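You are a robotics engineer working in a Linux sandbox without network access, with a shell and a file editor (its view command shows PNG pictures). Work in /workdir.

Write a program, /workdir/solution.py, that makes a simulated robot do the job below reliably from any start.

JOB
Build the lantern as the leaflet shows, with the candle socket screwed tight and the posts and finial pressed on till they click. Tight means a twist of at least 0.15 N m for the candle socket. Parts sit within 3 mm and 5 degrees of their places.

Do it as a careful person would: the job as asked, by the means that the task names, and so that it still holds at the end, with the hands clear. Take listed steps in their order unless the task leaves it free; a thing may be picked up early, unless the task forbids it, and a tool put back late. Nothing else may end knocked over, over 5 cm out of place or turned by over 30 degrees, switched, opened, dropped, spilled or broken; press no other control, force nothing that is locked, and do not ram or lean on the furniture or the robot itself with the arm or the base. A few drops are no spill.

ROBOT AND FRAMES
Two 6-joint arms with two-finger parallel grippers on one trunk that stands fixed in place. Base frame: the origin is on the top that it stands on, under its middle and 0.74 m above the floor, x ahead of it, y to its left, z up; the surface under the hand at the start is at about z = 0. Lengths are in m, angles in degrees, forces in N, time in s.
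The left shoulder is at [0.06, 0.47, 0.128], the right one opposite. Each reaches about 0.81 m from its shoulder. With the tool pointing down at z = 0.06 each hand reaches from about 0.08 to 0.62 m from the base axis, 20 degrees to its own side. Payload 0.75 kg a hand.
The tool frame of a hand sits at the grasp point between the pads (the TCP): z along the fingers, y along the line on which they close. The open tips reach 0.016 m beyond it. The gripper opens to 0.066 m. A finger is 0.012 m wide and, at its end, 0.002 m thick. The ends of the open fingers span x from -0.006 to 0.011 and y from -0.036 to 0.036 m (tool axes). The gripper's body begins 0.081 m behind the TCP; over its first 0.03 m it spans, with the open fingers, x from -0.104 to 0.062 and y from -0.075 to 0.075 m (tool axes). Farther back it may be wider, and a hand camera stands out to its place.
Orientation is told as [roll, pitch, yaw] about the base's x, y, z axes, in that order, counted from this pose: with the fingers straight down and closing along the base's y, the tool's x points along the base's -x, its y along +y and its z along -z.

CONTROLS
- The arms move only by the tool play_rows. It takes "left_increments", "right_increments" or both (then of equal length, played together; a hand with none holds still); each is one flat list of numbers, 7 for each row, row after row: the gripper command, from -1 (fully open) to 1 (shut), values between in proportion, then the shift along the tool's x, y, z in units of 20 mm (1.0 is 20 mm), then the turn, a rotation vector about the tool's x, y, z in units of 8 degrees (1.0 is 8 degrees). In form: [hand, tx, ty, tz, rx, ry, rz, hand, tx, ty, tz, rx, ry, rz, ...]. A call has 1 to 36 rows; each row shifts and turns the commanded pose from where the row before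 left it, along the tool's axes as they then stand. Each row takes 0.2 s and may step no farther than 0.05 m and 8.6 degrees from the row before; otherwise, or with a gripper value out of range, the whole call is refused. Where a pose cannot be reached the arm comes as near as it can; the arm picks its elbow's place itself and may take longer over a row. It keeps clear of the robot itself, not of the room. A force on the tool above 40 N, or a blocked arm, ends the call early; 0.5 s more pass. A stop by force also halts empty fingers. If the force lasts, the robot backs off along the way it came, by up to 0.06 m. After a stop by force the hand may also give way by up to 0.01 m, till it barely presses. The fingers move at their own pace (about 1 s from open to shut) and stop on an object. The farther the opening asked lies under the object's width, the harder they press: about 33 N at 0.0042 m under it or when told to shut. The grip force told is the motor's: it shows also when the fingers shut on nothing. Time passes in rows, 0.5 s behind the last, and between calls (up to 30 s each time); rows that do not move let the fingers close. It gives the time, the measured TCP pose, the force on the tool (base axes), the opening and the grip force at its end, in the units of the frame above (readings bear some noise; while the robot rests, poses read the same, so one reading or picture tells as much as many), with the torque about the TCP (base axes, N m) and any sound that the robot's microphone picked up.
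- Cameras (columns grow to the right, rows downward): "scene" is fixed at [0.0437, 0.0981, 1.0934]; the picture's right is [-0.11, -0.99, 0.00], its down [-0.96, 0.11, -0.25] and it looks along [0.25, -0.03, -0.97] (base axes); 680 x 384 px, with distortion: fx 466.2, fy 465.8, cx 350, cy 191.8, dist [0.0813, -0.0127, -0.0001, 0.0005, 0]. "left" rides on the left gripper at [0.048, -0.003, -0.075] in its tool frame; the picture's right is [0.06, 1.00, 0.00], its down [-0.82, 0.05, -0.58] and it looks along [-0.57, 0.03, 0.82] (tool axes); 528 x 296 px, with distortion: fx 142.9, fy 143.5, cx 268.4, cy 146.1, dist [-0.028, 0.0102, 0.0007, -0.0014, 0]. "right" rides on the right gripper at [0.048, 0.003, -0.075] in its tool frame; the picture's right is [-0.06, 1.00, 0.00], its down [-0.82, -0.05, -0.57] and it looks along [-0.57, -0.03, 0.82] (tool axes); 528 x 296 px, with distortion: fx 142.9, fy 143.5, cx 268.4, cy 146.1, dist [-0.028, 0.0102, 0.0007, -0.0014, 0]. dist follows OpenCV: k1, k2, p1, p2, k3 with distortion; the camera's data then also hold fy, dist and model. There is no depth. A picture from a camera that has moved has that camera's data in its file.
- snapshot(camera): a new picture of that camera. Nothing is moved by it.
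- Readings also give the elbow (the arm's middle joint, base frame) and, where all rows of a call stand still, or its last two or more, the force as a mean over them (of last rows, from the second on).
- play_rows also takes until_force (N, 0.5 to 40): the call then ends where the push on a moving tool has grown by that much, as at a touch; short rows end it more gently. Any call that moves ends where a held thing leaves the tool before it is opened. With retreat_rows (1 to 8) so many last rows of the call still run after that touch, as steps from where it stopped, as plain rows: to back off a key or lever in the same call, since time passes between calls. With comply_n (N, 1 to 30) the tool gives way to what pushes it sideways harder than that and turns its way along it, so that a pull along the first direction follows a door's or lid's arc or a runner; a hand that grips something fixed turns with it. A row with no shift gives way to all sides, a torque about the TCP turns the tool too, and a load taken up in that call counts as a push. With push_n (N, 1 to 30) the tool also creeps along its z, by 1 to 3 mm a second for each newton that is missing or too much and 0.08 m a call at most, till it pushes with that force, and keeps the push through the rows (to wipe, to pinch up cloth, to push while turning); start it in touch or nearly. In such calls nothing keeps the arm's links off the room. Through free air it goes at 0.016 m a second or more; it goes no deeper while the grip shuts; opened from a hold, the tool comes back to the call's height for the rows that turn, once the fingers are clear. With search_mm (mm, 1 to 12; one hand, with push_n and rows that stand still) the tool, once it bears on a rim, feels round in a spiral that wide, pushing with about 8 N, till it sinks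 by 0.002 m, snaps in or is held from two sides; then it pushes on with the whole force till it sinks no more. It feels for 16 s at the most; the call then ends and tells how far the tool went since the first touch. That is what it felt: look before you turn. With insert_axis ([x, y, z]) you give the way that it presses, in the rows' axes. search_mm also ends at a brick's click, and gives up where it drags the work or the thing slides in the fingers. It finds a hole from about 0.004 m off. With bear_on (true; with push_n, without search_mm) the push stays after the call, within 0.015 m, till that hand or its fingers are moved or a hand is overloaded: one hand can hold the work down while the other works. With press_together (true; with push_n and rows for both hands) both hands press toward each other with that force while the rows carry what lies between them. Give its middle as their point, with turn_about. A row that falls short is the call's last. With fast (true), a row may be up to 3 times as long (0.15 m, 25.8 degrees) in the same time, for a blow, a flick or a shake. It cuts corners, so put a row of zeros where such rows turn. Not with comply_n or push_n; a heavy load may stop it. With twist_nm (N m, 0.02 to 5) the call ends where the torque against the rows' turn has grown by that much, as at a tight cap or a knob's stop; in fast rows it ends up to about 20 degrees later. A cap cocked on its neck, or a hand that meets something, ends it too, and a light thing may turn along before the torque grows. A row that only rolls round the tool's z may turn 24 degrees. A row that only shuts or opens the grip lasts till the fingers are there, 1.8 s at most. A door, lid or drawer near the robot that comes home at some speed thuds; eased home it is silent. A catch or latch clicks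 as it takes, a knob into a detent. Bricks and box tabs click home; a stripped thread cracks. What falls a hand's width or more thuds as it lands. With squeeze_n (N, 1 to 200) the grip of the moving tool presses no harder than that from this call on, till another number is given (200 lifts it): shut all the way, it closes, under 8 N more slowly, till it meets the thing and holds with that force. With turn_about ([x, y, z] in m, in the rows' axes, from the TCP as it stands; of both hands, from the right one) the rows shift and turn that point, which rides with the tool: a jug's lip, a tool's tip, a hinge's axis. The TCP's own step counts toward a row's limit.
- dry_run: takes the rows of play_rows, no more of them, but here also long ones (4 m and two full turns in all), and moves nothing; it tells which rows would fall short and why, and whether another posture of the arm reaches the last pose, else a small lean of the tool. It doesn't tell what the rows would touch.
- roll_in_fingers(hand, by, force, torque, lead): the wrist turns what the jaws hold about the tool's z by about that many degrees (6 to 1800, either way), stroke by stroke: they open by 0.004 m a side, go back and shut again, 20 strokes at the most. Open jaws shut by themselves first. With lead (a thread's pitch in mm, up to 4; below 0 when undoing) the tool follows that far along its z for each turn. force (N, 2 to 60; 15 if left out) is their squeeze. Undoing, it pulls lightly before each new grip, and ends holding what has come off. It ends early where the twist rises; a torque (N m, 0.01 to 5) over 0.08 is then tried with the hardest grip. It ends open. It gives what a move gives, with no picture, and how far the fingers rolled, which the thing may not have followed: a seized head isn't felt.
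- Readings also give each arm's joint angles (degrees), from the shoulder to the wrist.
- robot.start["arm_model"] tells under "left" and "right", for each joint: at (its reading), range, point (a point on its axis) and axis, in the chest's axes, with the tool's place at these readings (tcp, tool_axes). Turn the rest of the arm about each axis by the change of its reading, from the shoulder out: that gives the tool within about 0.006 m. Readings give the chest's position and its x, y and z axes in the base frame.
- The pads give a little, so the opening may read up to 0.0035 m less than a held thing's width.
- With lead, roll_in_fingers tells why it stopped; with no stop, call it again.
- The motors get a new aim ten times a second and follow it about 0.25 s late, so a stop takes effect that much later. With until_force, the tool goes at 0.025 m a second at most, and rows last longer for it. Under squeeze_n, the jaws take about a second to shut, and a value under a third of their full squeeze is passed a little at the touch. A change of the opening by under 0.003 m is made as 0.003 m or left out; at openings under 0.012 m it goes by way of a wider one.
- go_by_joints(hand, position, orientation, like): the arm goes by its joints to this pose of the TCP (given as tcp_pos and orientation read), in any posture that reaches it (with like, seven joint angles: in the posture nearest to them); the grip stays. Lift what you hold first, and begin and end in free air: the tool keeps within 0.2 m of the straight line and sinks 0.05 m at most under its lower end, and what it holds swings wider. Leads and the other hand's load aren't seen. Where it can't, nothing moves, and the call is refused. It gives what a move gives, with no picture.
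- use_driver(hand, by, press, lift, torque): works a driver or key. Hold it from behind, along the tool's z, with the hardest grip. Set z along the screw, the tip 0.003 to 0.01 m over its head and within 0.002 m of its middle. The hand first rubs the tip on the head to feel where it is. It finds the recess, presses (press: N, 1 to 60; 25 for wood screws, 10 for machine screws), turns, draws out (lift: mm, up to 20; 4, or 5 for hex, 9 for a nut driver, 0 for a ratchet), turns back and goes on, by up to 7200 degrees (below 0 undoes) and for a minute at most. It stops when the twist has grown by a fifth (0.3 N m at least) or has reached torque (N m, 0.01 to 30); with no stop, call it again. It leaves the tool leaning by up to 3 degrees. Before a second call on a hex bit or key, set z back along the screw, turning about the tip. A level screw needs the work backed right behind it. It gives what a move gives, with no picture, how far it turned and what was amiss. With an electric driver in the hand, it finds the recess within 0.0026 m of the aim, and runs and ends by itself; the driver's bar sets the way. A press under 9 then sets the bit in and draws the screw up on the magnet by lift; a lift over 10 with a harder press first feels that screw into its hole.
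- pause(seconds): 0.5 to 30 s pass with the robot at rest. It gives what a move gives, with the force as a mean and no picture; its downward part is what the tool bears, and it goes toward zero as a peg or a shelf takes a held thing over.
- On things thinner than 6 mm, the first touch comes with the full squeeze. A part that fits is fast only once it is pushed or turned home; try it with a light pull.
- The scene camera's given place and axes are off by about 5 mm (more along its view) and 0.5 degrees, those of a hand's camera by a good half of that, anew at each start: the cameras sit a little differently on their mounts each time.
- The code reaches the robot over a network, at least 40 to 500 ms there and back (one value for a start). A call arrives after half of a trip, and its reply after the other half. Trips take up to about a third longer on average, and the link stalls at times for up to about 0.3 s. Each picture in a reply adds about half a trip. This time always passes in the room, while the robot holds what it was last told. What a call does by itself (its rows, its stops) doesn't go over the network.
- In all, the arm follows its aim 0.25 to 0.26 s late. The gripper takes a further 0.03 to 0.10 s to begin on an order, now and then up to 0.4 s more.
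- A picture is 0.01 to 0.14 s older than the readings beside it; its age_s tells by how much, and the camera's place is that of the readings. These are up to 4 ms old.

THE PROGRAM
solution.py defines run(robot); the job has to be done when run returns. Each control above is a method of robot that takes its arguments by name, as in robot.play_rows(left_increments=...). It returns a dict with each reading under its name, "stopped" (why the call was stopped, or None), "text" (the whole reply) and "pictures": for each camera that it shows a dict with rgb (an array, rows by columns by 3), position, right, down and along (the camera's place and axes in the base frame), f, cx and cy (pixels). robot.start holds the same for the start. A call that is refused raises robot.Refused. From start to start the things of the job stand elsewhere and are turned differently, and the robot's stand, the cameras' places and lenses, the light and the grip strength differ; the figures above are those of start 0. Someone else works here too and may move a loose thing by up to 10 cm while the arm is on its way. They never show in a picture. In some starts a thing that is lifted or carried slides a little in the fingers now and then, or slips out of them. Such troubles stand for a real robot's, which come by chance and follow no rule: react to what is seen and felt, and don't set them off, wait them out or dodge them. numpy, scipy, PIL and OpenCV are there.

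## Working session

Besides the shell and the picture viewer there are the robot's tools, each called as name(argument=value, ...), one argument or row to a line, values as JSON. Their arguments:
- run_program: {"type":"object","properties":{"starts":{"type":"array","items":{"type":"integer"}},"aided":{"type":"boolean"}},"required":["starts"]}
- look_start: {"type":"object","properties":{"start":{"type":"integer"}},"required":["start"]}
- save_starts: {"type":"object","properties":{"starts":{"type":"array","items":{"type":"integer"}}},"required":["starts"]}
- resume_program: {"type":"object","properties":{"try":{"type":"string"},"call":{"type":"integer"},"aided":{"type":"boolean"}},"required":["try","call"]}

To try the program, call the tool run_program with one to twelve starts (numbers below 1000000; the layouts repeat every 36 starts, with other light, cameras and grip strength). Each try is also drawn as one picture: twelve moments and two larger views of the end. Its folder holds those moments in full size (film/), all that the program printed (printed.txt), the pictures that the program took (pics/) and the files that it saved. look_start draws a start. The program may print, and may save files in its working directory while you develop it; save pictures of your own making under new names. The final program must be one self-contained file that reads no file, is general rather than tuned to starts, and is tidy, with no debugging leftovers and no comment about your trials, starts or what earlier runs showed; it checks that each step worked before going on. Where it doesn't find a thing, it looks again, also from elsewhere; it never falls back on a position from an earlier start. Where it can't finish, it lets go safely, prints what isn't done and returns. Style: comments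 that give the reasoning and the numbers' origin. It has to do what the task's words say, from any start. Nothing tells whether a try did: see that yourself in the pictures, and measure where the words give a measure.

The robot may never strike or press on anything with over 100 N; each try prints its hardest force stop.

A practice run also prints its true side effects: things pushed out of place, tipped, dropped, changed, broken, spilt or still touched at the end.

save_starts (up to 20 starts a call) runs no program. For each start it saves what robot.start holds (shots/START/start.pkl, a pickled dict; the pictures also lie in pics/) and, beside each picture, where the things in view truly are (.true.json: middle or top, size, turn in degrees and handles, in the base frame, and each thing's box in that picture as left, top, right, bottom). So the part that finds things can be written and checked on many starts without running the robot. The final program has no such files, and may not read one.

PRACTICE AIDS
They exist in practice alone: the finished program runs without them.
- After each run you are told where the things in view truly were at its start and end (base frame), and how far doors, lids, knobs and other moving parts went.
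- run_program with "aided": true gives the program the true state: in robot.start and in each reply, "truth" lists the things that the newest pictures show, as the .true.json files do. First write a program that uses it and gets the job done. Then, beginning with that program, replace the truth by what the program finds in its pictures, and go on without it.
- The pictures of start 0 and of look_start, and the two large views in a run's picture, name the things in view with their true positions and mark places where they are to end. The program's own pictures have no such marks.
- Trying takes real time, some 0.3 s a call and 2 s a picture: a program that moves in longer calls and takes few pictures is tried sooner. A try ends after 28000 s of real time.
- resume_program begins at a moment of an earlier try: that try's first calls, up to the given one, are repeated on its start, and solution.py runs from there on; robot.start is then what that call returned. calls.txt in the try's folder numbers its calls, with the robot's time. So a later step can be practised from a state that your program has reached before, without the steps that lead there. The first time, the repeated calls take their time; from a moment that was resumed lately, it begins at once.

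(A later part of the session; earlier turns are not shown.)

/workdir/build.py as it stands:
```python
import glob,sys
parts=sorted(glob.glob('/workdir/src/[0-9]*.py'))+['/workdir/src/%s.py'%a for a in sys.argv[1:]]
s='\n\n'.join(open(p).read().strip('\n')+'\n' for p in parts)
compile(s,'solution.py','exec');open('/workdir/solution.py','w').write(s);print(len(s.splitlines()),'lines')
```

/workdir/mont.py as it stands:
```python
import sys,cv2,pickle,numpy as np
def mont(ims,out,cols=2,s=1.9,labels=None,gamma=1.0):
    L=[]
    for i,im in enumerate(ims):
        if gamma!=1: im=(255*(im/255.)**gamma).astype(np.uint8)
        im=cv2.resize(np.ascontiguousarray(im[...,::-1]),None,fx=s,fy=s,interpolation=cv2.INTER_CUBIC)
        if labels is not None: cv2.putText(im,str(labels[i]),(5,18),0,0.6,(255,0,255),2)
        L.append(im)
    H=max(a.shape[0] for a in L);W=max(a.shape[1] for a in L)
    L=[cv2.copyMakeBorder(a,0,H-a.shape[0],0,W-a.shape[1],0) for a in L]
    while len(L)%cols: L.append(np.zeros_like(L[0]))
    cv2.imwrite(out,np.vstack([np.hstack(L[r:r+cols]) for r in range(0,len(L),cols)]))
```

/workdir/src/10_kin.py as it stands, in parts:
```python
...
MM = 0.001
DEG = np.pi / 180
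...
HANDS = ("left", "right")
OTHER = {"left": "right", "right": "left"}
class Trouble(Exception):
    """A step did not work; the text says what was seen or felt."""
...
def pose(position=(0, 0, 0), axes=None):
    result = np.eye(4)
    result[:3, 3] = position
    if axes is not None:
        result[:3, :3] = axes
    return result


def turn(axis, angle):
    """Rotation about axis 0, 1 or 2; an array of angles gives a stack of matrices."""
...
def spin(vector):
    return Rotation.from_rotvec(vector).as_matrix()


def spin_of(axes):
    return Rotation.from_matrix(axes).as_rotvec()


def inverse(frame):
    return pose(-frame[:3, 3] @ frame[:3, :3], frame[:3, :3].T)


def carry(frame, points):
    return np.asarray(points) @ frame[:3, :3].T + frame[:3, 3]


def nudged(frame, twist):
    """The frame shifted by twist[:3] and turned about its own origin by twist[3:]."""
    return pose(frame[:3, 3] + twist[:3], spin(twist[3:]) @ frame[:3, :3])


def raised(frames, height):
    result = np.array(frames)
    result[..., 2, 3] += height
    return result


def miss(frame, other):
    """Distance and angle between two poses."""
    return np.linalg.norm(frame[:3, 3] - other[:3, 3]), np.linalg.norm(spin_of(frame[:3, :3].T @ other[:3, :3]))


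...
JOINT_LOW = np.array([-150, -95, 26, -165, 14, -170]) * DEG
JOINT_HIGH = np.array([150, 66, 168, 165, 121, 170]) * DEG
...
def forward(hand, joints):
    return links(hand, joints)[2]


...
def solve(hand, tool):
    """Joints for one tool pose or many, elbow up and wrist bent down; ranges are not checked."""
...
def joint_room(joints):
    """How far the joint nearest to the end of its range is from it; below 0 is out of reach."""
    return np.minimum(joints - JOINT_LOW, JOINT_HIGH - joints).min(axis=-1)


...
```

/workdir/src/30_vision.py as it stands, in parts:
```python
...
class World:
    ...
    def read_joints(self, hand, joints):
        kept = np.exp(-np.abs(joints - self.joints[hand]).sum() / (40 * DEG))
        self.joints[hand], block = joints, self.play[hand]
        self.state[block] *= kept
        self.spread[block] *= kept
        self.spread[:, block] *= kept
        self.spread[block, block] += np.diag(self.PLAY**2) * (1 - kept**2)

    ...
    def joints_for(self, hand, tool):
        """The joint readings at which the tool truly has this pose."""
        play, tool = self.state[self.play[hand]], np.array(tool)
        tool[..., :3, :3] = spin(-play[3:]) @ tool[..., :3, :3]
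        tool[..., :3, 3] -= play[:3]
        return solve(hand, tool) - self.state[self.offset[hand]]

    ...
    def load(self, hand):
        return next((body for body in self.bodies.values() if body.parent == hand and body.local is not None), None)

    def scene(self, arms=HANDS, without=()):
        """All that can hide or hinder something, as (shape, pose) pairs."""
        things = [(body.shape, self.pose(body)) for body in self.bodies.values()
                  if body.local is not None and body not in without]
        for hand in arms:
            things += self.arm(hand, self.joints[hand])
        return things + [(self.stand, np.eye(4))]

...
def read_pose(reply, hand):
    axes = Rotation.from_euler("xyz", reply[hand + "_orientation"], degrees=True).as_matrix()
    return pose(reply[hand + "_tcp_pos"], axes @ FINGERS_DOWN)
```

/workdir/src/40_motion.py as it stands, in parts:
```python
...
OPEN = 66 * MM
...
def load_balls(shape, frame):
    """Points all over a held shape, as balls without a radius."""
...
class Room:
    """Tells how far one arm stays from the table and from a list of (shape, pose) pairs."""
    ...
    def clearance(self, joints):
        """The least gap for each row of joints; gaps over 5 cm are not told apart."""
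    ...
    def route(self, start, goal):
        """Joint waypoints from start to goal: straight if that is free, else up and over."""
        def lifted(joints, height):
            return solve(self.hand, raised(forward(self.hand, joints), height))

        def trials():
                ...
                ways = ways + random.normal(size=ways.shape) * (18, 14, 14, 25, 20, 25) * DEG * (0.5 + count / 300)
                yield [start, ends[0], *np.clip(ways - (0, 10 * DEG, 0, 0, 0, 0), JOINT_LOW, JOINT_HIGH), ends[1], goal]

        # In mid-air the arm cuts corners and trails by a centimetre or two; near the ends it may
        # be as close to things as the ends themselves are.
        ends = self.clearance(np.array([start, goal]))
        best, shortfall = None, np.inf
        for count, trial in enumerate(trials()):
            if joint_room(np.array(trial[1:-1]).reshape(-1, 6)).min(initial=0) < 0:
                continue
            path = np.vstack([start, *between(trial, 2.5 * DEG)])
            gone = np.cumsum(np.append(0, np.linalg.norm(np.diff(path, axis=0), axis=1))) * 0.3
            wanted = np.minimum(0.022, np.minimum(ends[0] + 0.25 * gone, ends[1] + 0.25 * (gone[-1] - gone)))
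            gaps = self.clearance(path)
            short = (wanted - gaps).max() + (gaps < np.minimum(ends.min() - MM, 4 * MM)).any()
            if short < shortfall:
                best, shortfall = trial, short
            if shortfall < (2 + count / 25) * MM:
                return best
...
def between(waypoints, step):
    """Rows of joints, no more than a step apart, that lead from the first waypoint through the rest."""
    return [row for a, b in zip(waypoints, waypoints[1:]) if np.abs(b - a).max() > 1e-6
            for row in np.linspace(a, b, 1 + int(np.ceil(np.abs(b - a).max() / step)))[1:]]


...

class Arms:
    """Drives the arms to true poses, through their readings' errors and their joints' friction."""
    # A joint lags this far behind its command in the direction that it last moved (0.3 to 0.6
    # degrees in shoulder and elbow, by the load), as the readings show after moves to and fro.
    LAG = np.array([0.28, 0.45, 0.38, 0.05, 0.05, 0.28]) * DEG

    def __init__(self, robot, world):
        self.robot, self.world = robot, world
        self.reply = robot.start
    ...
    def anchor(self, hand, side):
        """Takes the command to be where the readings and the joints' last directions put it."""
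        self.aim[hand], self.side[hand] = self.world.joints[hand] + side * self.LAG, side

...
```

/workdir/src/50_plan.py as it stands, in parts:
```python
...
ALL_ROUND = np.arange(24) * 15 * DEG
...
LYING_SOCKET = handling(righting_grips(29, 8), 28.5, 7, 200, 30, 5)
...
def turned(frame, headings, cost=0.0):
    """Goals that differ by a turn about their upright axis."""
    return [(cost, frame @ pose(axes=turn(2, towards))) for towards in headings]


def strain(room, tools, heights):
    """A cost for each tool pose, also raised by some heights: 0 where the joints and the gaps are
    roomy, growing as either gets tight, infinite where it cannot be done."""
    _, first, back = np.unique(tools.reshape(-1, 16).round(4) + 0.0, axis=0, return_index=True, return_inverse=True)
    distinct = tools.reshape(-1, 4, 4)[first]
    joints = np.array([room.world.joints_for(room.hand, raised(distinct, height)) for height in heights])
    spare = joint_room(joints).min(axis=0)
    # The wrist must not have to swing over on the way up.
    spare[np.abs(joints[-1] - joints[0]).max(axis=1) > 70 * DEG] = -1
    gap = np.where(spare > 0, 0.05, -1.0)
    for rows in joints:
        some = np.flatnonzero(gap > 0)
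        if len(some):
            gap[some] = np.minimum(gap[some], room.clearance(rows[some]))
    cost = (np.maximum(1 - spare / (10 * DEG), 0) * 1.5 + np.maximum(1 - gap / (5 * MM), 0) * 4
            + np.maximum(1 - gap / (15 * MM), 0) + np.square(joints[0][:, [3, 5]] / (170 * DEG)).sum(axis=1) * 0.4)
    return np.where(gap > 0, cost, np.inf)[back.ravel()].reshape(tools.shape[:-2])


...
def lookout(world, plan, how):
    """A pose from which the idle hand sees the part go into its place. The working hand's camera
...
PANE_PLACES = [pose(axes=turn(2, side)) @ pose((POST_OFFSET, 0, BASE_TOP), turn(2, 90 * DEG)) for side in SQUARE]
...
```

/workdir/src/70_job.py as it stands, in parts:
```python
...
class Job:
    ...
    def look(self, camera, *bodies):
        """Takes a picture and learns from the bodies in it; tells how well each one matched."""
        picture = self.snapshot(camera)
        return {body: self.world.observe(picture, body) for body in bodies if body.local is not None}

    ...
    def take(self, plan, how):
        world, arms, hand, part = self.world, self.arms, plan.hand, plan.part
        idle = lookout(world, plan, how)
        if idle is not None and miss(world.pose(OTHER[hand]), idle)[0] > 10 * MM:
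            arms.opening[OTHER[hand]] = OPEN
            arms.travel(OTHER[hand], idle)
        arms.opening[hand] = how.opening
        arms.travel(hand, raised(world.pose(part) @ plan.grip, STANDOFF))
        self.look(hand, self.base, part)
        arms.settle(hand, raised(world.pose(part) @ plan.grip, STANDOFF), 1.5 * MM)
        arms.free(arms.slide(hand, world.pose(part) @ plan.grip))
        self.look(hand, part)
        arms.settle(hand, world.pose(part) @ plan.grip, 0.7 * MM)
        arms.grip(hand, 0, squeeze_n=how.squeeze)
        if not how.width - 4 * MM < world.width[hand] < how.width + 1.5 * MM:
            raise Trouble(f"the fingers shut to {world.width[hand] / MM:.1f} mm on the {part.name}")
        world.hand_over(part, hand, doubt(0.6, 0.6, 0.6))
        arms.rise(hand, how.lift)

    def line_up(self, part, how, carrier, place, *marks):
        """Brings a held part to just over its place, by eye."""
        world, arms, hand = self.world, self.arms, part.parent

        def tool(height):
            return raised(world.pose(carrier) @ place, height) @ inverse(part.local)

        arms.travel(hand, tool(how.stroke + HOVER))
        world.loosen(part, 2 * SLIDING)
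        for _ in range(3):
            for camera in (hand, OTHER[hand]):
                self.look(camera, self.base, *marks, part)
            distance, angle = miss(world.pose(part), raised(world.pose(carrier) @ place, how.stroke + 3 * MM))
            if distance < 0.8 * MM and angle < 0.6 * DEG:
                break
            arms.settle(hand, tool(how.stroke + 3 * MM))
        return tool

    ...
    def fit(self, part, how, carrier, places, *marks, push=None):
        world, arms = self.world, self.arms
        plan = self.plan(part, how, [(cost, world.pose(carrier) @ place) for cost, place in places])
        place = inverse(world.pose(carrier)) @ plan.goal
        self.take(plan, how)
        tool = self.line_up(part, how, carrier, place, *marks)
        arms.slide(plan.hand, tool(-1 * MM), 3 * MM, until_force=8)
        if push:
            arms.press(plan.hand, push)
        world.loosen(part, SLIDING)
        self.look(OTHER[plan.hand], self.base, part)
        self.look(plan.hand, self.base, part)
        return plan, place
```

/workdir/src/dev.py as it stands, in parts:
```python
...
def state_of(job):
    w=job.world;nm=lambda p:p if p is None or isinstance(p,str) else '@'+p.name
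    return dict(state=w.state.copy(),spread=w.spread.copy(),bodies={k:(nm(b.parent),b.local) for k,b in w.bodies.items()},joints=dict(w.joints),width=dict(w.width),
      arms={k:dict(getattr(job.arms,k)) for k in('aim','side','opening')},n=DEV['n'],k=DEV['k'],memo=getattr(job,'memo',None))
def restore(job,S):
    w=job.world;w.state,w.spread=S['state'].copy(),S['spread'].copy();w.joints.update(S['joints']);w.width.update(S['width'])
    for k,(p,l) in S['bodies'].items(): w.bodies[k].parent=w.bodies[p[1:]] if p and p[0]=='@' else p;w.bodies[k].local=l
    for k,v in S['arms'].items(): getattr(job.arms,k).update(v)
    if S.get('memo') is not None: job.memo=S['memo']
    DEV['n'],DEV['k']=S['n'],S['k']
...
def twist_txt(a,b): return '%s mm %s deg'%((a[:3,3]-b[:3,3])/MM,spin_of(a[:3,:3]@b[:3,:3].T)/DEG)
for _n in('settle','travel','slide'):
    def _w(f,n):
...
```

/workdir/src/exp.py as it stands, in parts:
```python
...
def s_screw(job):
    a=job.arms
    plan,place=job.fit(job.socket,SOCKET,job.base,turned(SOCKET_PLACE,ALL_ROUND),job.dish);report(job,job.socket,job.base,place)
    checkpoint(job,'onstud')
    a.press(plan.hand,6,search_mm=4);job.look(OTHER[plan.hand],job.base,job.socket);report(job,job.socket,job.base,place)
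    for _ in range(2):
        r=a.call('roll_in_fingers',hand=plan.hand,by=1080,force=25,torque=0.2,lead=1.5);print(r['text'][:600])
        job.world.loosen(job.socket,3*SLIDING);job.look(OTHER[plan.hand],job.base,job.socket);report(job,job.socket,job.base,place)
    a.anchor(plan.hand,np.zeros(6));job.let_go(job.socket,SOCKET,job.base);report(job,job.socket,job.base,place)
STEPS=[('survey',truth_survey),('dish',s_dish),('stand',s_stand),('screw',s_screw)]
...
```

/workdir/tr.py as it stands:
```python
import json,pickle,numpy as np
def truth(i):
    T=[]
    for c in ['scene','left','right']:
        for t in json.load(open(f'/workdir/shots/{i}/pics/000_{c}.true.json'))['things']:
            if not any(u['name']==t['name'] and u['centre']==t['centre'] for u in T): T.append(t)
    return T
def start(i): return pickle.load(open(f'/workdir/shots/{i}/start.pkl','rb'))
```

View /workdir/v/a.png

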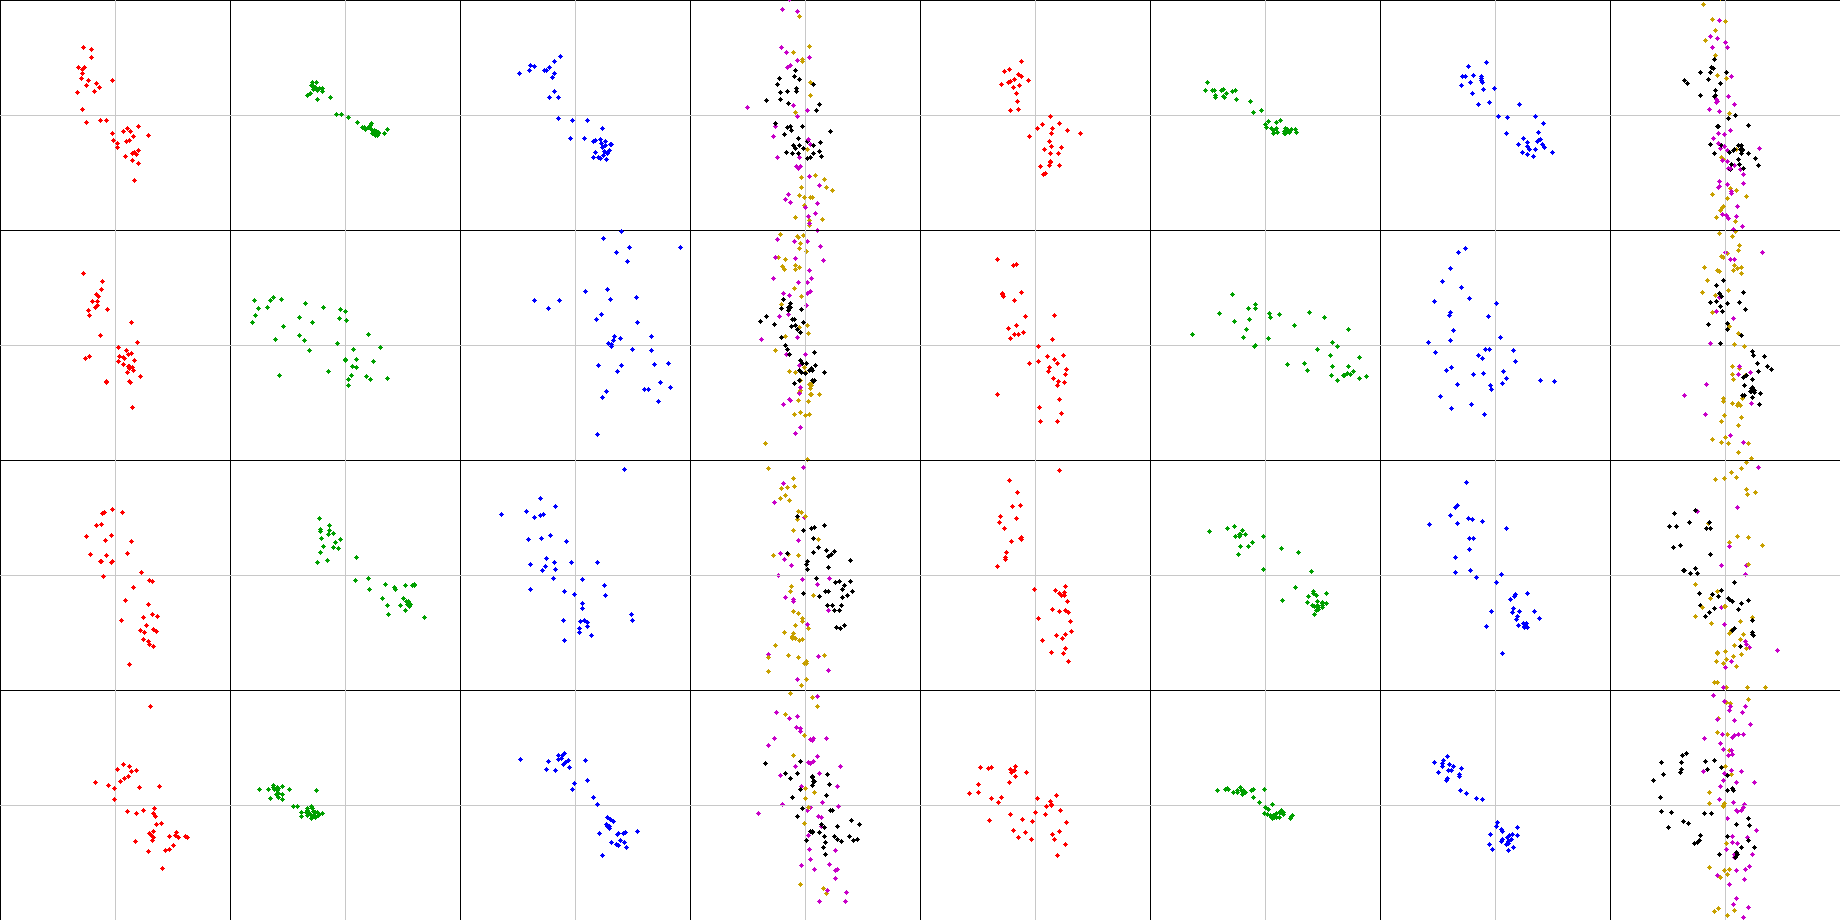

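```bash
cd /workdir
cat > t13.py <<'E'
from dev_env import *
exec(open('src/dev.py').read())
class R:
    start=pickle.load(open('runs/007_start9/start.pkl','rb'));Refused=Exception
job=Job(R);restore(job,pickle.load(open('runs/007_start9/cp_dish.pkl','rb')));w=job.world
plan=job.plan(job.socket,LYING_SOCKET,[(c,w.pose(job.base)@p) for c,p in sum((turned(P,ALL_ROUND) for P in PANE_PLACES),[])])
idle=lookout(w,plan,LYING_SOCKET);print(idle);h=OTHER[plan.hand]
room=job.arms.room(h);g=w.joints_for(h,idle);print(w.joints[h]/DEG,g/DEG,room.clearance(np.array([w.joints[h],g])),w.joints[plan.hand]/DEG,w.pose(h)[:3,3],w.pose(plan.hand)[:3,3])
t=time.time()
try: print(np.array(room.route(w.joints[h],g))/DEG)
except Trouble as e: print(e)
print(time.time()-t)
print(room.clearance(np.linspace(w.joints[h],g,20))/MM)
E
python3 t13.py; tail -30 runs/007_start9/printed.txt | cut -c1-200
```

```text
PLAN socket left lean -40 50 cost 0.3
[[-0.   -1.    0.    0.24]
 [-0.73  0.    0.68 -0.18]
 [-0.68  0.   -0.73  0.15]
 [ 0.    0.    0.    1.  ]]
[ 70.74  59.07  16.51  -2.26 108.38   2.09] [ 40.09 -16.03 134.61  48.13  43.94 -83.7 ] [0.01 0.05] [  24.16  -10.06  147.83   83.05   49.79 -126.79] [0.25 0.07 0.11] [0.25 0.22 0.1 ]
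the right arm has no free way
0.08889365196228027
[10.58 13.21 16.36 19.94 23.88 28.11 32.57 37.2  41.58 45.4  48.66 50.   50.   50.   50.   50.   50.   38.34 16.38 47.73]
     slide err [1.0583 1.0822 4.6097] mm [ 0.3241 -0.2974 -0.0272] deg
  look24 r base:0.89(0.0mm 0.0d) dish:0.84(1.8mm 1.2d)
  RESULT dish [-0.4414 -0.6461  3.4706] mm [-0.738   0.4433  0.162 ] deg
== checkpoint dish call 59 cpu 6
PLAN socket left lean -40 50 cost 0.3
Traceback (most recent call last):
  File "solution.py", line 1410, in run
    f(job);checkpoint(job,name)
    ~^^^^^
  File "solution.py", line 1389, in s_stand
    plan,place=job.fit(job.socket,LYING_SOCKET,job.base,sum((turned(P,ALL_ROUND) for P in PANE_PLACES),[]));report(job,job.socket,job.base,place)
               ~~~~~~~^^^^^^^^^^^^^^^^^^^^^^^^^^^^^^^^^^^^^^^^^^^^^^^^^^^^^^^^^^^^^^^^^^^^^^^^^^^^^^^^^^^^^
  File "solution.py", line 1286, in fit
    self.take(plan, how)
    ~~~~~~~~~^^^^^^^^^^^
  File "solution.py", line 1243, in take
    arms.travel(OTHER[hand], idle)
    ~~~~~~~~~~~^^^^^^^^^^^^^^^^^^^
  File "solution.py", line 1350, in g
    n0=DEV['n'];r=f(self,hand,tool,*a,**k)
                  ~^^^^^^^^^^^^^^^^^^^^^^^
  File "solution.py", line 983, in travel
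    route = self.room(hand).route(self.world.joints[hand], goal)
  File "solution.py", line 902, in route
    raise Trouble(f"the {self.hand} arm has no free way")
<run_path>.Trouble: the right arm has no free way
```

```bash
cd /workdir && python3 - <<'E'
import re
s=open('src/40_motion.py').read()
s=s.replace('''        def lifted(joints, height):
            return solve(self.hand, raised(forward(self.hand, joints), height))
''','''        def lifted(joints, height):
            return np.clip(solve(self.hand, raised(forward(self.hand, joints), height)), JOINT_LOW, JOINT_HIGH)
''')
s=s.replace('''            if joint_room(np.array(trial[1:-1]).reshape(-1, 6)).min(initial=0) < 0:
                continue
''','')
i=s.index('class Arms:')
s=s[:i]+'''def lag(joints):
    """How far friction keeps each joint behind its command, as moves to and fro show it. The
    shoulder's grows with the load as the arm stretches out."""
    return np.array([0.33 * DEG, 0.52 * DEG + 0.0068 * joints[1], 0.42 * DEG, 0.05 * DEG, 0.05 * DEG, 0.25 * DEG])


def sides(change):
    """The side to which each joint's command leads for a move: none where it hardly has to turn."""
    return np.clip(change / (0.12 * DEG), -1, 1)


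class Arms:
    """Drives the arms to true poses, through their readings' errors and their joints' friction."""

    def __init__(self, robot, world):
        self.robot, self.world = robot, world
        self.reply = robot.start
        self.opening = dict.fromkeys(HANDS, OPEN)
        self.aim = dict(world.joints)       # the commanded joints, as far as they are known

    def call(self, control, **arguments):
        try:
            self.reply = getattr(self.robot, control)(**arguments)
        except self.robot.Refused as refusal:
            raise Trouble(f"{control} was refused: {refusal}") from None
        for hand in HANDS:
            self.world.read_joints(hand, solve(hand, read_pose(self.reply, hand)))
            self.world.width[hand] = self.reply[hand + "_width"]
        return self.reply

    def play(self, hand, aims, **options):
        """Plays one row for each row of joints, or more where the step is too long for one."""
        rows, last = [], forward(hand, self.aim[hand])
        for tool in forward(hand, np.array(aims)):
            step = inverse(last) @ tool
            shift, twist = step[:3, 3], spin_of(step[:3, :3])
            count = int(max(np.linalg.norm(shift) / 0.048, np.linalg.norm(twist) / (8.4 * DEG))) + 1
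            rows += [[1 - 2 * self.opening[hand] / OPEN, *(shift @ spin(twist * k / count) / count / 0.02),
                      *(twist / count / (8 * DEG))] for k in range(count)]
            last = tool
        for first in range(0, len(rows), 36):
            self.call("play_rows", **{hand + "_increments": np.ravel(rows[first:first + 36]).tolist()}, **options)
            if self.reply["stopped"]:
                break
        self.aim[hand] = self.world.joints[hand] if self.reply["stopped"] or "push_n" in options else aims[-1]
        return self.reply

    def room(self, hand):
        world, load = self.world, self.world.load(hand)
        return Room(world, hand, world.scene([OTHER[hand]], [load]), max(world.width[hand], self.opening[hand]),
                    None if load is None else load_balls(load.shape, load.local))

    def free(self, reply):
        if reply["stopped"]:
            raise Trouble(f"a move was cut short: {reply['stopped']}")

    def arrive(self, hand, route, tool, trust):
        """Plays a route and ends it from half a degree beyond the friction's reach, with every joint
        turning as it will when the tool sinks. The lag is then known, and with it the command;
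        trust is how much this one reading counts in that, as each move has some noise of its own."""
        goal = route[-1]
        change = self.world.joints_for(hand, raised(tool, -0.01)) - goal
        way, behind = np.where(change > -0.02 * DEG, 1, -1), lag(goal)
        rest = goal + sides(change) * behind
        rows = between(route[:-1] + [goal - way * (behind + 0.5 * DEG)], 6 * DEG)
        self.free(self.play(hand, rows + rows[-1:] + [goal + way * behind] * 2 + [rest]))
        self.aim[hand] = rest + trust * (self.world.joints[hand] - goal)

    def travel(self, hand, tool):
        """Goes to a pose round whatever is in the way, ready to sink from there."""
        goal = self.world.joints_for(hand, tool)
        if joint_room(goal) < -3 * DEG:
            raise Trouble(f"the {hand} arm does not reach")
        self.arrive(hand, self.room(hand).route(self.world.joints[hand], goal), tool, 1.0)

    def settle(self, hand, tool, near, point=(0, 0, 0)):
        """Moves to a pose close by, again and again until a point of the tool is near enough to its aim."""
        for count in range(5):
            error = carry(self.world.pose(hand), point) - carry(tool, point)
            if np.linalg.norm(error * (1, 1, 0.5)) < near * (1 + count / 8) and miss(self.world.pose(hand), tool)[1] < DEG:
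                return
            self.arrive(hand, [self.aim[hand], self.world.joints_for(hand, tool)], tool, 0.6)

    def line(self, hand, tool, step):
        """Rows straight to a pose, each joint's command leading by its lag."""
        start = self.world.pose(hand)
        twist = np.append(tool[:3, 3] - start[:3, 3], spin_of(tool[:3, :3] @ start[:3, :3].T))
        length = np.linalg.norm(twist[:3])
        count = int(length / step) + 1
        path = self.world.joints_for(hand, np.array([nudged(start, twist * k / count) for k in range(count + 1)]))
        return [joints + sides((joints - before) * count * min(0.01 / max(length, 1e-4), 1)) * lag(joints)
                for before, joints in zip(path, path[1:])]

    def slide(self, hand, tool, step=8 * MM, **options):
        rows = self.line(hand, tool, step)
        return self.play(hand, rows + rows[-1:], **options)

    def rise(self, hand, height):
        self.free(self.slide(hand, raised(self.world.pose(hand), height), 12 * MM))

    def press(self, hand, force, rows=5, **options):
        """Pushes straight down with a force, whatever way the tool leans."""
        down = -forward(hand, self.aim[hand])[2, :3]
        return self.play(hand, [self.aim[hand]] * rows, push_n=force, insert_axis=down.tolist(), **options)

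    def grip(self, hand, opening, **options):
        self.opening[hand] = opening
        return self.play(hand, [self.aim[hand]] * 3, **options)
'''
open('src/40_motion.py','w').write(s)
s=open('src/50_plan.py').read()
s=s.replace('''    return np.where(gap > 0, cost, np.inf)''','''    # A stretched arm is sluggish and turns each move's noise into a wide swing of elbow and wrist.
    cost += np.maximum((75 * DEG - joints[:, :, 2].min(axis=0)) / (25 * DEG), 0) ** 2
    return np.where(gap > 0, cost, np.inf)''')
open('src/50_plan.py','w').write(s)
s=open('src/70_job.py').read()
s=s.replace('''        self.look(hand, part)
        arms.settle(hand, world.pose(part) @ plan.grip, 0.7 * MM)
''','''        self.look(hand, part)
''')
s=s.replace('''        for _ in range(3):
            for camera in (hand, OTHER[hand]):
                self.look(camera, self.base, *marks, part)
            distance, angle = miss(world.pose(part), raised(world.pose(carrier) @ place, how.stroke + 3 * MM))
            if distance < 0.8 * MM and angle < 0.6 * DEG:
                break
            arms.settle(hand, tool(how.stroke + 3 * MM))
''','''        for near in (2.0 * MM, 0.9 * MM):
            for camera in (hand, OTHER[hand]):
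                self.look(camera, self.base, *marks, part)
            arms.settle(hand, tool(how.stroke + 4 * MM), near, part.local[:3, 3])
''')
s=s.replace("arms.slide(plan.hand, tool(-1 * MM), 3 * MM, until_force=8)","arms.slide(plan.hand, tool(-2 * MM), 3 * MM)")
open('src/70_job.py','w').write(s)
s=open('src/dev.py').read()
s=s.replace("for k in('aim','side','opening')","for k in('aim','opening')").replace("for _n in('settle','travel','slide'):","for _n in('travel','slide'):")
s+='''
_arrive=Arms.arrive
def arrive(self,hand,route,tool,trust):
    _arrive(self,hand,route,tool,trust)
    if trust<1: print('     arrive err',twist_txt(self.world.pose(hand),tool))
Arms.arrive=arrive
'''
open('src/dev.py','w').write(s)
s=open('src/exp.py').read()
s=s.replace("a.anchor(plan.hand,np.zeros(6));","a.aim[plan.hand]=job.world.joints[plan.hand];")
open('src/exp.py','w').write(s)
E
python3 build.py dev exp
```

```text
1407 lines
```

run_program(
  starts=[9],
  aided=true,
)

```text
start 9: the program ran to its end; ended at 281 s after 91 calls; force stops 0; side effects: none; picture: runs/011_start9/film.png
truly, at the start (base frame, m): lantern base middle [0.245, 0.059, 0.026], turned -98.0 degrees; drip dish middle [0.095, 0.099, 0.006], turned 51.0 degrees; lantern candle middle [0.445, 0.12, 0.031], turned -107.0 degrees; blue pane middle [0.259, -0.105, 0.072], turned -90.0 degrees; yellow pane middle [0.349, -0.105, 0.072], turned -90.0 degrees; red pane middle [0.304, -0.105, 0.072], turned -90.0 degrees; green pane middle [0.211, -0.105, 0.072], turned -90.0 degrees; top frame middle [0.407, -0.338, 0.007], turned 36.0 degrees; tin roof middle [0.087, -0.189, 0.04], turned 171.0 degrees; candle socket middle [0.186, 0.309, 0.015], turned -165.0 degrees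; grooved post middle [0.405, 0.355, 0.088], turned -90.0 degrees; grooved post middle [0.405, 0.299, 0.088], turned -90.0 degrees; grooved post middle [0.405, 0.243, 0.088], turned -90.0 degrees; grooved post middle [0.405, 0.187, 0.088], turned -90.0 degrees; roof finial middle [0.229, 0.24, 0.013], turned 12.0 degrees; pane holder middle [0.28, -0.105, 0.017], turned -90.0 degrees
truly, at the end (base frame, m): lantern base middle [0.242, 0.061, 0.026], turned -97.0 degrees; drip dish middle [0.243, 0.061, 0.042], turned 68.0 degrees; lantern candle middle [0.445, 0.12, 0.031], turned -107.0 degrees; blue pane middle [0.259, -0.105, 0.072], turned -90.0 degrees; yellow pane middle [0.349, -0.105, 0.072], turned -90.0 degrees; red pane middle [0.304, -0.105, 0.072], turned -90.0 degrees; green pane middle [0.211, -0.105, 0.072], turned -90.0 degrees; top frame middle [0.407, -0.338, 0.007], turned 36.0 degrees; tin roof middle [0.087, -0.189, 0.04], turned 171.0 degrees; candle socket middle [0.242, 0.061, 0.059], turned -150.0 degrees; grooved post middle [0.405, 0.355, 0.088], turned -90.0 degrees; grooved post middle [0.405, 0.299, 0.088], turned -90.0 degrees; grooved post middle [0.405, 0.243, 0.088], turned -90.0 degrees; grooved post middle [0.405, 0.187, 0.088], turned -90.0 degrees; roof finial middle [0.229, 0.24, 0.013], turned 12.0 degrees; pane holder middle [0.28, -0.105, 0.017], turned -90.0 degrees
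0.1503  2.8486] mm [-0.5333 -0.2066  0.195 ] deg
== checkpoint onstud call 82 cpu 9
  #83 t141 play l rows5 {'push_n': 6, 'insert_axis': [-0.03, 0.04, 1.0], 'search_mm': 4} F[-1  2  8] w26.2 g33  {'the left tool went since the first touch': [-0.0023, 0.0034, -0.0004]}
  look40 r base:0.03(0.0mm 0.0d) socket:0.40(0.0mm 0.0d)
  RESULT socket [-2.6719  3.6207  2.347 ] mm [-0.0378 -0.0526  0.5738] deg
  #85 t209 roll l rows0 {'by': 1080, 'force': 25, 'torque': 0.2, 'lead': 1.5} F[-1  0  0] w66.0 g0  {'fingers rolled': 448.0, 'strokes': 7}
time: 209.2
left_tcp_pos: [0.2419, 0.0642, 0.082]
left_orientation: [1.2, -2.8, 144.5]
left_contact_force: [-1.6, 0.6, 0.5]
left_mean force: [-0.67, -0.1, -0.01]
left_ft_torque: [0.03, 0.08, 0.02]
left_width: 0.066
left_grasp_force: 0.1
left_joint angles: [64.8, 22.2, 0.0, 87.6, 2.5, 72.0, -151.5]
left_elbow: [0.1321, 0.3172, 0.383]
right_tcp_pos: [0.1074, -0.0871, 0.1114]
right_orientation: [-6.8, -56.7, 51.6]
right_contact_force: [0.1, -0.1, -0.3]
right_mean force: [0.04, -0.19, 0.35]
right_ft_torque: [-0.01, -0.03, 0.04]
right_width: 0.066
right_grasp_force: 0.1
right_joint angles: [105.5, 
  look41 r base:0.04(0.0mm 0.0d) socket:0.27(0.0mm 0.0d)
  RESULT socket [-2.1395  2.3705  6.3314] mm [  -1.8411    3.0548 -148.3888] deg
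  #87 t277 roll l rows0 {'by': 1080, 'force': 25, 'torque': 0.2, 'lead': 1.5} F[0 0 1] w66.0 g0  {'fingers rolled': 281.0, 'strokes': 6}
time: 277.4
left_tcp_pos: [0.2432, 0.0609, 0.0833]
left_orientation: [1.1, -1.9, 147.2]
left_contact_force: [0.2, 0.4, 1.2]
left_mean force: [-0.1, 0.18, 1.19]
left_ft_torque: [0.08, -0.02, 0.08]
left_width: 0.066
left_grasp_force: 0.1
left_joint angles: [65.0, 22.3, 0.0, 87.2, 2.1, 71.5, -148.5]
left_elbow: [0.1311, 0.317, 0.3829]
right_tcp_pos: [0.1075, -0.0871, 0.1113]
right_orientation: [-6.8, -56.7, 51.5]
right_contact_force: [0.1, -0.6, -0.8]
right_mean force: [0.04, -0.11, 0.12]
right_ft_torque: [-0.02, 0.03, 0.0]
right_width: 0.066
right_grasp_force: 0.0
right_joint angles: [105.4, 0.3
  look42 r base:0.07(0.0mm 0.0d) socket:0.17(0.0mm 0.0d)
  RESULT socket [-0.3812 -1.3344  7.7187] mm [  -1.038     1.9691 -145.7301] deg
  #89 t279 play l rows3  F[ 2 -3  1] w43.0 g0  
  #90 t281 play l rows6  F[-1  0 -5] w43.0 g0  
     slide err [-0.2516 -0.2266 -2.9975] mm [ 0.2761  0.2517 -0.1651] deg
  look43 l base:0.93(0.1mm 0.0d) socket:0.61(8.9mm 13.0d)
  RESULT socket [-3.9559  3.1833  1.8721] mm [ -11.8763   15.1518 -144.7206] deg
== checkpoint screw call 91 cpu 10
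```

```bash
cd /workdir && grep -v '^[a-z]*_' runs/011_start9/printed.txt | sed -n '20,140p' | cut -c1-210; grep -A40 -E '^#(83|85|87) ' runs/011_start9/texts.txt | grep -vE '^(left|right)_|chest|^time'
```

```text
  #16 t27 play r rows15  F[ 4 12  4] w66.0 g0  
     travel err [ 3.06    2.4041 -5.8618] mm [-0.9831 -0.2284  0.1215] deg
  look10 r base:0.97(0.2mm 0.0d) frame:0.98(0.2mm 0.0d) dish:- socket:0.53(0.2mm 0.0d) finial:0.88(0.2mm 0.1d) candle:- roof:0.93(0.4mm 0.0d) post0:- post1:- post2:- post3:- green:0.92(0.2mm 0.1d) blue:0.98(0.3
  #18 t31 play r rows14  F[3 8 4] w66.0 g0  
     travel err [ 0.1477 -2.8384  0.3272] mm [-0.2988  0.2606 -0.2844] deg
  look11 r base:0.92(0.3mm 0.0d) frame:- dish:0.63(0.1mm 0.0d) socket:- finial:- candle:0.86(0.7mm 0.0d) roof:- post0:0.56(1.4mm 0.4d) post1:0.32(0.4mm 0.1d) post2:0.26(0.4mm 0.0d) post3:0.56(0.8mm 0.2d) green:
  #20 t35 play r rows14  F[4 8 2] w66.0 g0  
     travel err [ 1.9819  1.353  -2.6899] mm [0.1806 0.0582 0.0641] deg
  look12 r base:0.91(0.2mm 0.0d) frame:- dish:0.90(0.1mm 0.0d) socket:0.85(0.2mm 0.3d) finial:0.90(0.2mm 0.0d) candle:0.88(1.1mm 0.0d) roof:1.00(0.2mm 0.1d) post0:- post1:- post2:- post3:- green:0.96(0.5mm 0.3d
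  #22 t39 play r rows16  F[-1  1  4] w66.0 g0  
     travel err [-1.7452 -0.1273  2.0459] mm [ 0.1271  0.0531 -0.2816] deg
  look13 r base:0.93(0.4mm 0.1d) frame:- dish:0.56(0.3mm 0.0d) socket:0.80(0.1mm 0.2d) finial:0.89(0.3mm 0.1d) candle:0.71(0.6mm 0.0d) roof:- post0:0.37(0.4mm 0.1d) post1:0.26(0.4mm 0.1d) post2:0.25(0.4mm 0.1d)
  #24 t43 play r rows13  F[4 2 5] w66.0 g0  
     travel err [ 2.3081 -0.9011  0.4414] mm [ 0.4936  0.4572 -0.2093] deg
{'left': array([ 0.8749,  0.0988, -0.0871, -2.3239, -0.4737,  0.6643]), 'right': array([-0.0609, -0.192 , -0.5188,  1.5231, -0.7662,  1.9987])}
== checkpoint survey call 24 cpu 5
PLAN dish left lean 0 0 cost 1.0
  #25 t48 play r rows24  F[-1  2  4] w66.0 g0  
     travel err [ 1.6777 -0.2715 -3.3173] mm [-0.6241 -0.7905  0.3095] deg
  #26 t52 play l rows14  F[0 0 3] w66.0 g0  
     travel err [ 3.345   0.6751 -4.2267] mm [ 0.7984 -0.7752 -0.3202] deg
  look14 l base:0.92(0.3mm 0.0d) dish:0.72(0.3mm 0.0d)
  #28 t54 play l rows5  F[ 0 -1  4] w66.0 g0  
     arrive err [-0.0143  0.8954  0.6177] mm [0.0021 0.0273 0.4565] deg
  #29 t56 play l rows8  F[ 0 -1  3] w66.0 g0  
     slide err [-0.3625 -1.161  -1.123 ] mm [-0.0352  0.1583  0.2915] deg
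  look15 l dish:0.80(0.1mm 0.0d)
  #31 t58 play l rows3 {'squeeze_n': 15} F[ 1 -1  3] w52.3 g13  
  #32 t59 play l rows4  F[ 1 -1 -5] w52.3 g13  
     slide err [ 0.1999 -0.6963  0.491 ] mm [0.0949 0.0773 0.0659] deg
  #33 t62 play l rows10  F[ 1 -2  4] w50.6 g15  
     travel err [-1.9235 -1.1285 -2.2448] mm [-0.0487  0.5605 -0.0331] deg
  look16 l base:0.90(0.1mm 0.0d) dish:0.76(3.3mm 4.0d)
  look17 r base:0.47(0.0mm 0.0d) dish:0.36(0.0mm 0.0d)
  #36 t64 play l rows5  F[-1  2  1] w50.6 g15  
     arrive err [ 0.0779  1.0222 -0.0974] mm [ 0.3118 -0.0172  0.2168] deg
  look18 l base:0.92(0.1mm 0.0d) dish:0.84(0.0mm 0.2d)
  look19 r base:0.50(0.0mm 0.0d) dish:0.13(0.0mm 0.0d)
  #39 t66 play l rows5  F[-2  1  2] w50.6 g15  
     arrive err [-0.2002 -0.615  -1.2956] mm [0.0807 0.2549 0.0376] deg
  #40 t68 play l rows9  F[ 2 -2 12] w50.6 g15  
     slide err [-0.613   0.0798  5.3872] mm [-0.0237  0.2531 -0.0684] deg
  look20 r base:0.54(0.3mm 0.0d) dish:0.64(2.9mm 1.2d)
  look21 l base:0.87(0.1mm 0.0d) dish:0.81(2.6mm 1.3d)
  RESULT dish [-0.4221  0.2432  4.1722] mm [-0.0123  0.6031 -0.186 ] deg
  #43 t71 play l rows3  F[ 2 -1  1] w65.5 g0  
  #44 t73 play l rows6  F[ 0 -1 -6] w65.5 g0  
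     slide err [-0.3977  0.9115  0.0097] mm [-0.117   0.0338 -0.1843] deg
  look22 l base:0.89(0.0mm 0.0d) dish:0.85(2.8mm 0.5d)
  RESULT dish [0.2274 1.2859 2.1087] mm [ 0.1084 -0.0882  0.0894] deg
== checkpoint dish call 45 cpu 6
PLAN socket left lean -40 50 cost 0.3
  #46 t75 play r rows6  F[0 1 3] w66.0 g0  
     travel err [ 2.4667 -0.723   1.1903] mm [ 0.4371 -0.5277 -0.1644] deg
  #47 t82 play l rows29  F[3 1 4] w43.0 g0  
     travel err [ 0.8869 -0.8363  1.2328] mm [-0.9873  0.1954 -0.1513] deg
  look23 l base:1.00(0.1mm 0.0d) socket:0.41(0.1mm 0.0d)
  #49 t84 play l rows8  F[2 1 4] w43.0 g0  
     slide err [-1.6809 -0.7478  1.1437] mm [-0.0429  0.102  -0.11  ] deg
  look24 l socket:0.33(0.0mm 0.0d)
  #51 t86 play l rows3 {'squeeze_n': 200} F[0 0 3] w27.4 g32  
  #52 t87 play l rows4  F[-1  1 -6] w27.4 g33  
     slide err [-0.8128 -0.3691  1.3062] mm [-0.041  -0.2529  0.2662] deg
  #53 t95 play l rows36  F[ 0 -2  3] w27.4 g33  
  #54 t96 play l rows2  F[0 0 2] w27.4 g33  
     travel err [-0.7956  2.0313 -6.3437] mm [ 0.7468 -0.2313  0.2751] deg
  look25 l base:0.79(0.1mm 0.0d) socket:0.92(3.5mm 4.0d)
  look26 r base:0.10(0.0mm 0.0d) socket:0.54(0.0mm 0.0d)
  #57 t98 play l rows5  F[ 0 -3  2] w27.4 g33  
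     arrive err [-0.4714  0.3316 -1.0147] mm [ 0.4119 -0.0406 -0.1609] deg
  look27 l base:0.73(0.1mm 0.0d) socket:0.75(0.1mm 0.1d)
  look28 r base:0.02(0.0mm 0.0d) socket:0.29(0.0mm 0.0d)
  #60 t100 play l rows5  F[-1  1  4] w27.4 g33  
     slide err [0.5273 0.1588 2.7609] mm [ 0.0899 -0.4451 -0.1216] deg
  look29 r base:0.11(0.0mm 0.0d) socket:0.50(0.0mm 0.0d)
  look30 l base:0.72(0.0mm 0.0d) socket:0.73(0.5mm 0.4d)
  RESULT socket [ 2.0137 -0.3791  0.7195] mm [-0.2373 -0.219  -0.0595] deg
  #63 t102 play l rows3  F[-1  2  3] w42.5 g0  
  #64 t103 play l rows6  F[ 0  0 -6] w42.5 g0  
     slide err [0.9766 0.6183 2.5256] mm [-0.0613 -0.3283 -0.2755] deg
  look31 l base:0.84(0.0mm 0.0d) socket:0.77(1.2mm 0.6d)
  RESULT socket [ 1.9754 -0.5938 -1.1247] mm [0.1386 0.4575 0.3492] deg
== checkpoint stand call 65 cpu 8
PLAN socket left lean -1 0 cost 0.1
  #66 t106 play r rows7  F[-2  1  3] w66.0 g0  
     travel err [-0.7707  1.4719 -1.0209] mm [-0.477   0.1927 -0.097 ] deg
  #67 t110 play l rows21  F[-2  5  1] w42.5 g0  
     travel err [0.0374 0.591  0.6031] mm [ 0.3136  0.2425 -0.5075] deg
  look32 l base:0.97(0.0mm 0.0d) socket:0.89(1.5mm 0.3d)
  #69 t112 play l rows5  F[ 0 -1  3] w42.5 g0  
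     arrive err [ 0.428  -0.3736  2.515 ] mm [-0.3222 -0.0984  0.0915] deg
  #70 t114 play l rows8  F[ 1 -3  3] w42.5 g0  
     slide err [ 0.2453 -0.7448  0.0533] mm [-0.0167  0.073   0.1341] deg
  look33 l socket:0.71(0.1mm 0.2d)
  #72 t116 play l rows3 {'squeeze_n': 200} F[ 1 -3  5] w26.2 g33  
  #73 t117 play l rows4  F[ 0  0 -6] w26.2 g33  
     slide err [ 0.4501 -0.4651 -2.0359] mm [ 0.1487  0.1215 -0.0453] deg
  #74 t119 play l rows7  F[ 1 -1  2] w26.2 g33  
     travel err [ 0.5339  0.2835 -0.4218] mm [-0.4135  0.0468  0.0736] deg
  look34 l base:0.94(0.0mm 0.0d) dish:0.87(0.2mm 0.3d) socket:0.92(0.4mm 0.5d)
  look35 r base:0.54(0.2mm 0.0d) dish:0.55(0.0mm 0.4d) socket:0.40(0.0mm 0.0d)
  #77 t121 play l rows5  F[0 1 1] w26.2 g33  
     arrive err [-0.5421  0.2642  0.0459] mm [ 0.1996  0.0741 -0.2261] deg
  look36 l base:0.95(0.0mm 0.0d) dish:0.82(0.2mm 0.4d) socket:0.91(0.1mm 0.1d)
  look37 r base:0.03(0.0mm 0.0d) dish:0.51(0.0mm 0.0d) socket:0.40(0.0mm 0.0d)
  #80 t124 play l rows9  F[ 0  0 12] w26.2 g33  
     slide err [-0.165  -0.3899  4.4363] mm [0.2353 0.0035 0.141 ] deg
  look38 r base:0.06(0.0mm 0.0d) socket:0.40(0.0mm 0.0d)
  look39 l base:0.95(0.0mm 0.0d) socket:0.92(0.3mm 0.7d)
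  RESULT socket [ 0.2727 -0.1503  2.8486] mm [-0.5333 -0.2066  0.195 ] deg
== checkpoint onstud call 82 cpu 9
  #83 t141 play l rows5 {'push_n': 6, 'insert_axis': [-0.03, 0.04, 1.0], 'search_mm': 4} F[-1  2  8] w26.2 g33  {'the left tool went since the first touch': [-0.0023, 0.0034, -0.0004]}
  look40 r base:0.03(0.0mm 0.0d) socket:0.40(0.0mm 0.0d)
  RESULT socket [-2.6719  3.6207  2.347 ] mm [-0.0378 -0.0526  0.5738] deg
  #85 t209 roll l rows0 {'by': 1080, 'force': 25, 'torque': 0.2, 'lead': 1.5} F[-1  0  0] w66.0 g0  {'fingers rolled': 448.0, 'strokes': 7}
time: 209.2
  look41 r base:0.04(0.0mm 0.0d) socket:0.27(0.0mm 0.0d)
  RESULT socket [-2.1395  2.3705  6.3314] mm [  -1.8411    3.0548 -148.3888] deg
  #87 t277 roll l rows0 {'by': 1080, 'force': 25, 'torque': 0.2, 'lead': 1.5} F[0 0 1] w66.0 g0  {'fingers rolled': 281.0, 'strokes': 6}
time: 277.4
  look42 r base:0.07(0.0mm 0.0d) socket:0.17(0.0mm 0.0d)
#83 play_rows
left joints allow a turn about the tool's z of: [170.0, -170.0]
the left tool went since the first touch: [-0.0023, 0.0034, -0.0004]
#85 roll_in_fingers
fingers rolled: 448.0
strokes: 7
#87 roll_in_fingers
fingers rolled: 281.0
strokes: 6
#89 play_rows
```

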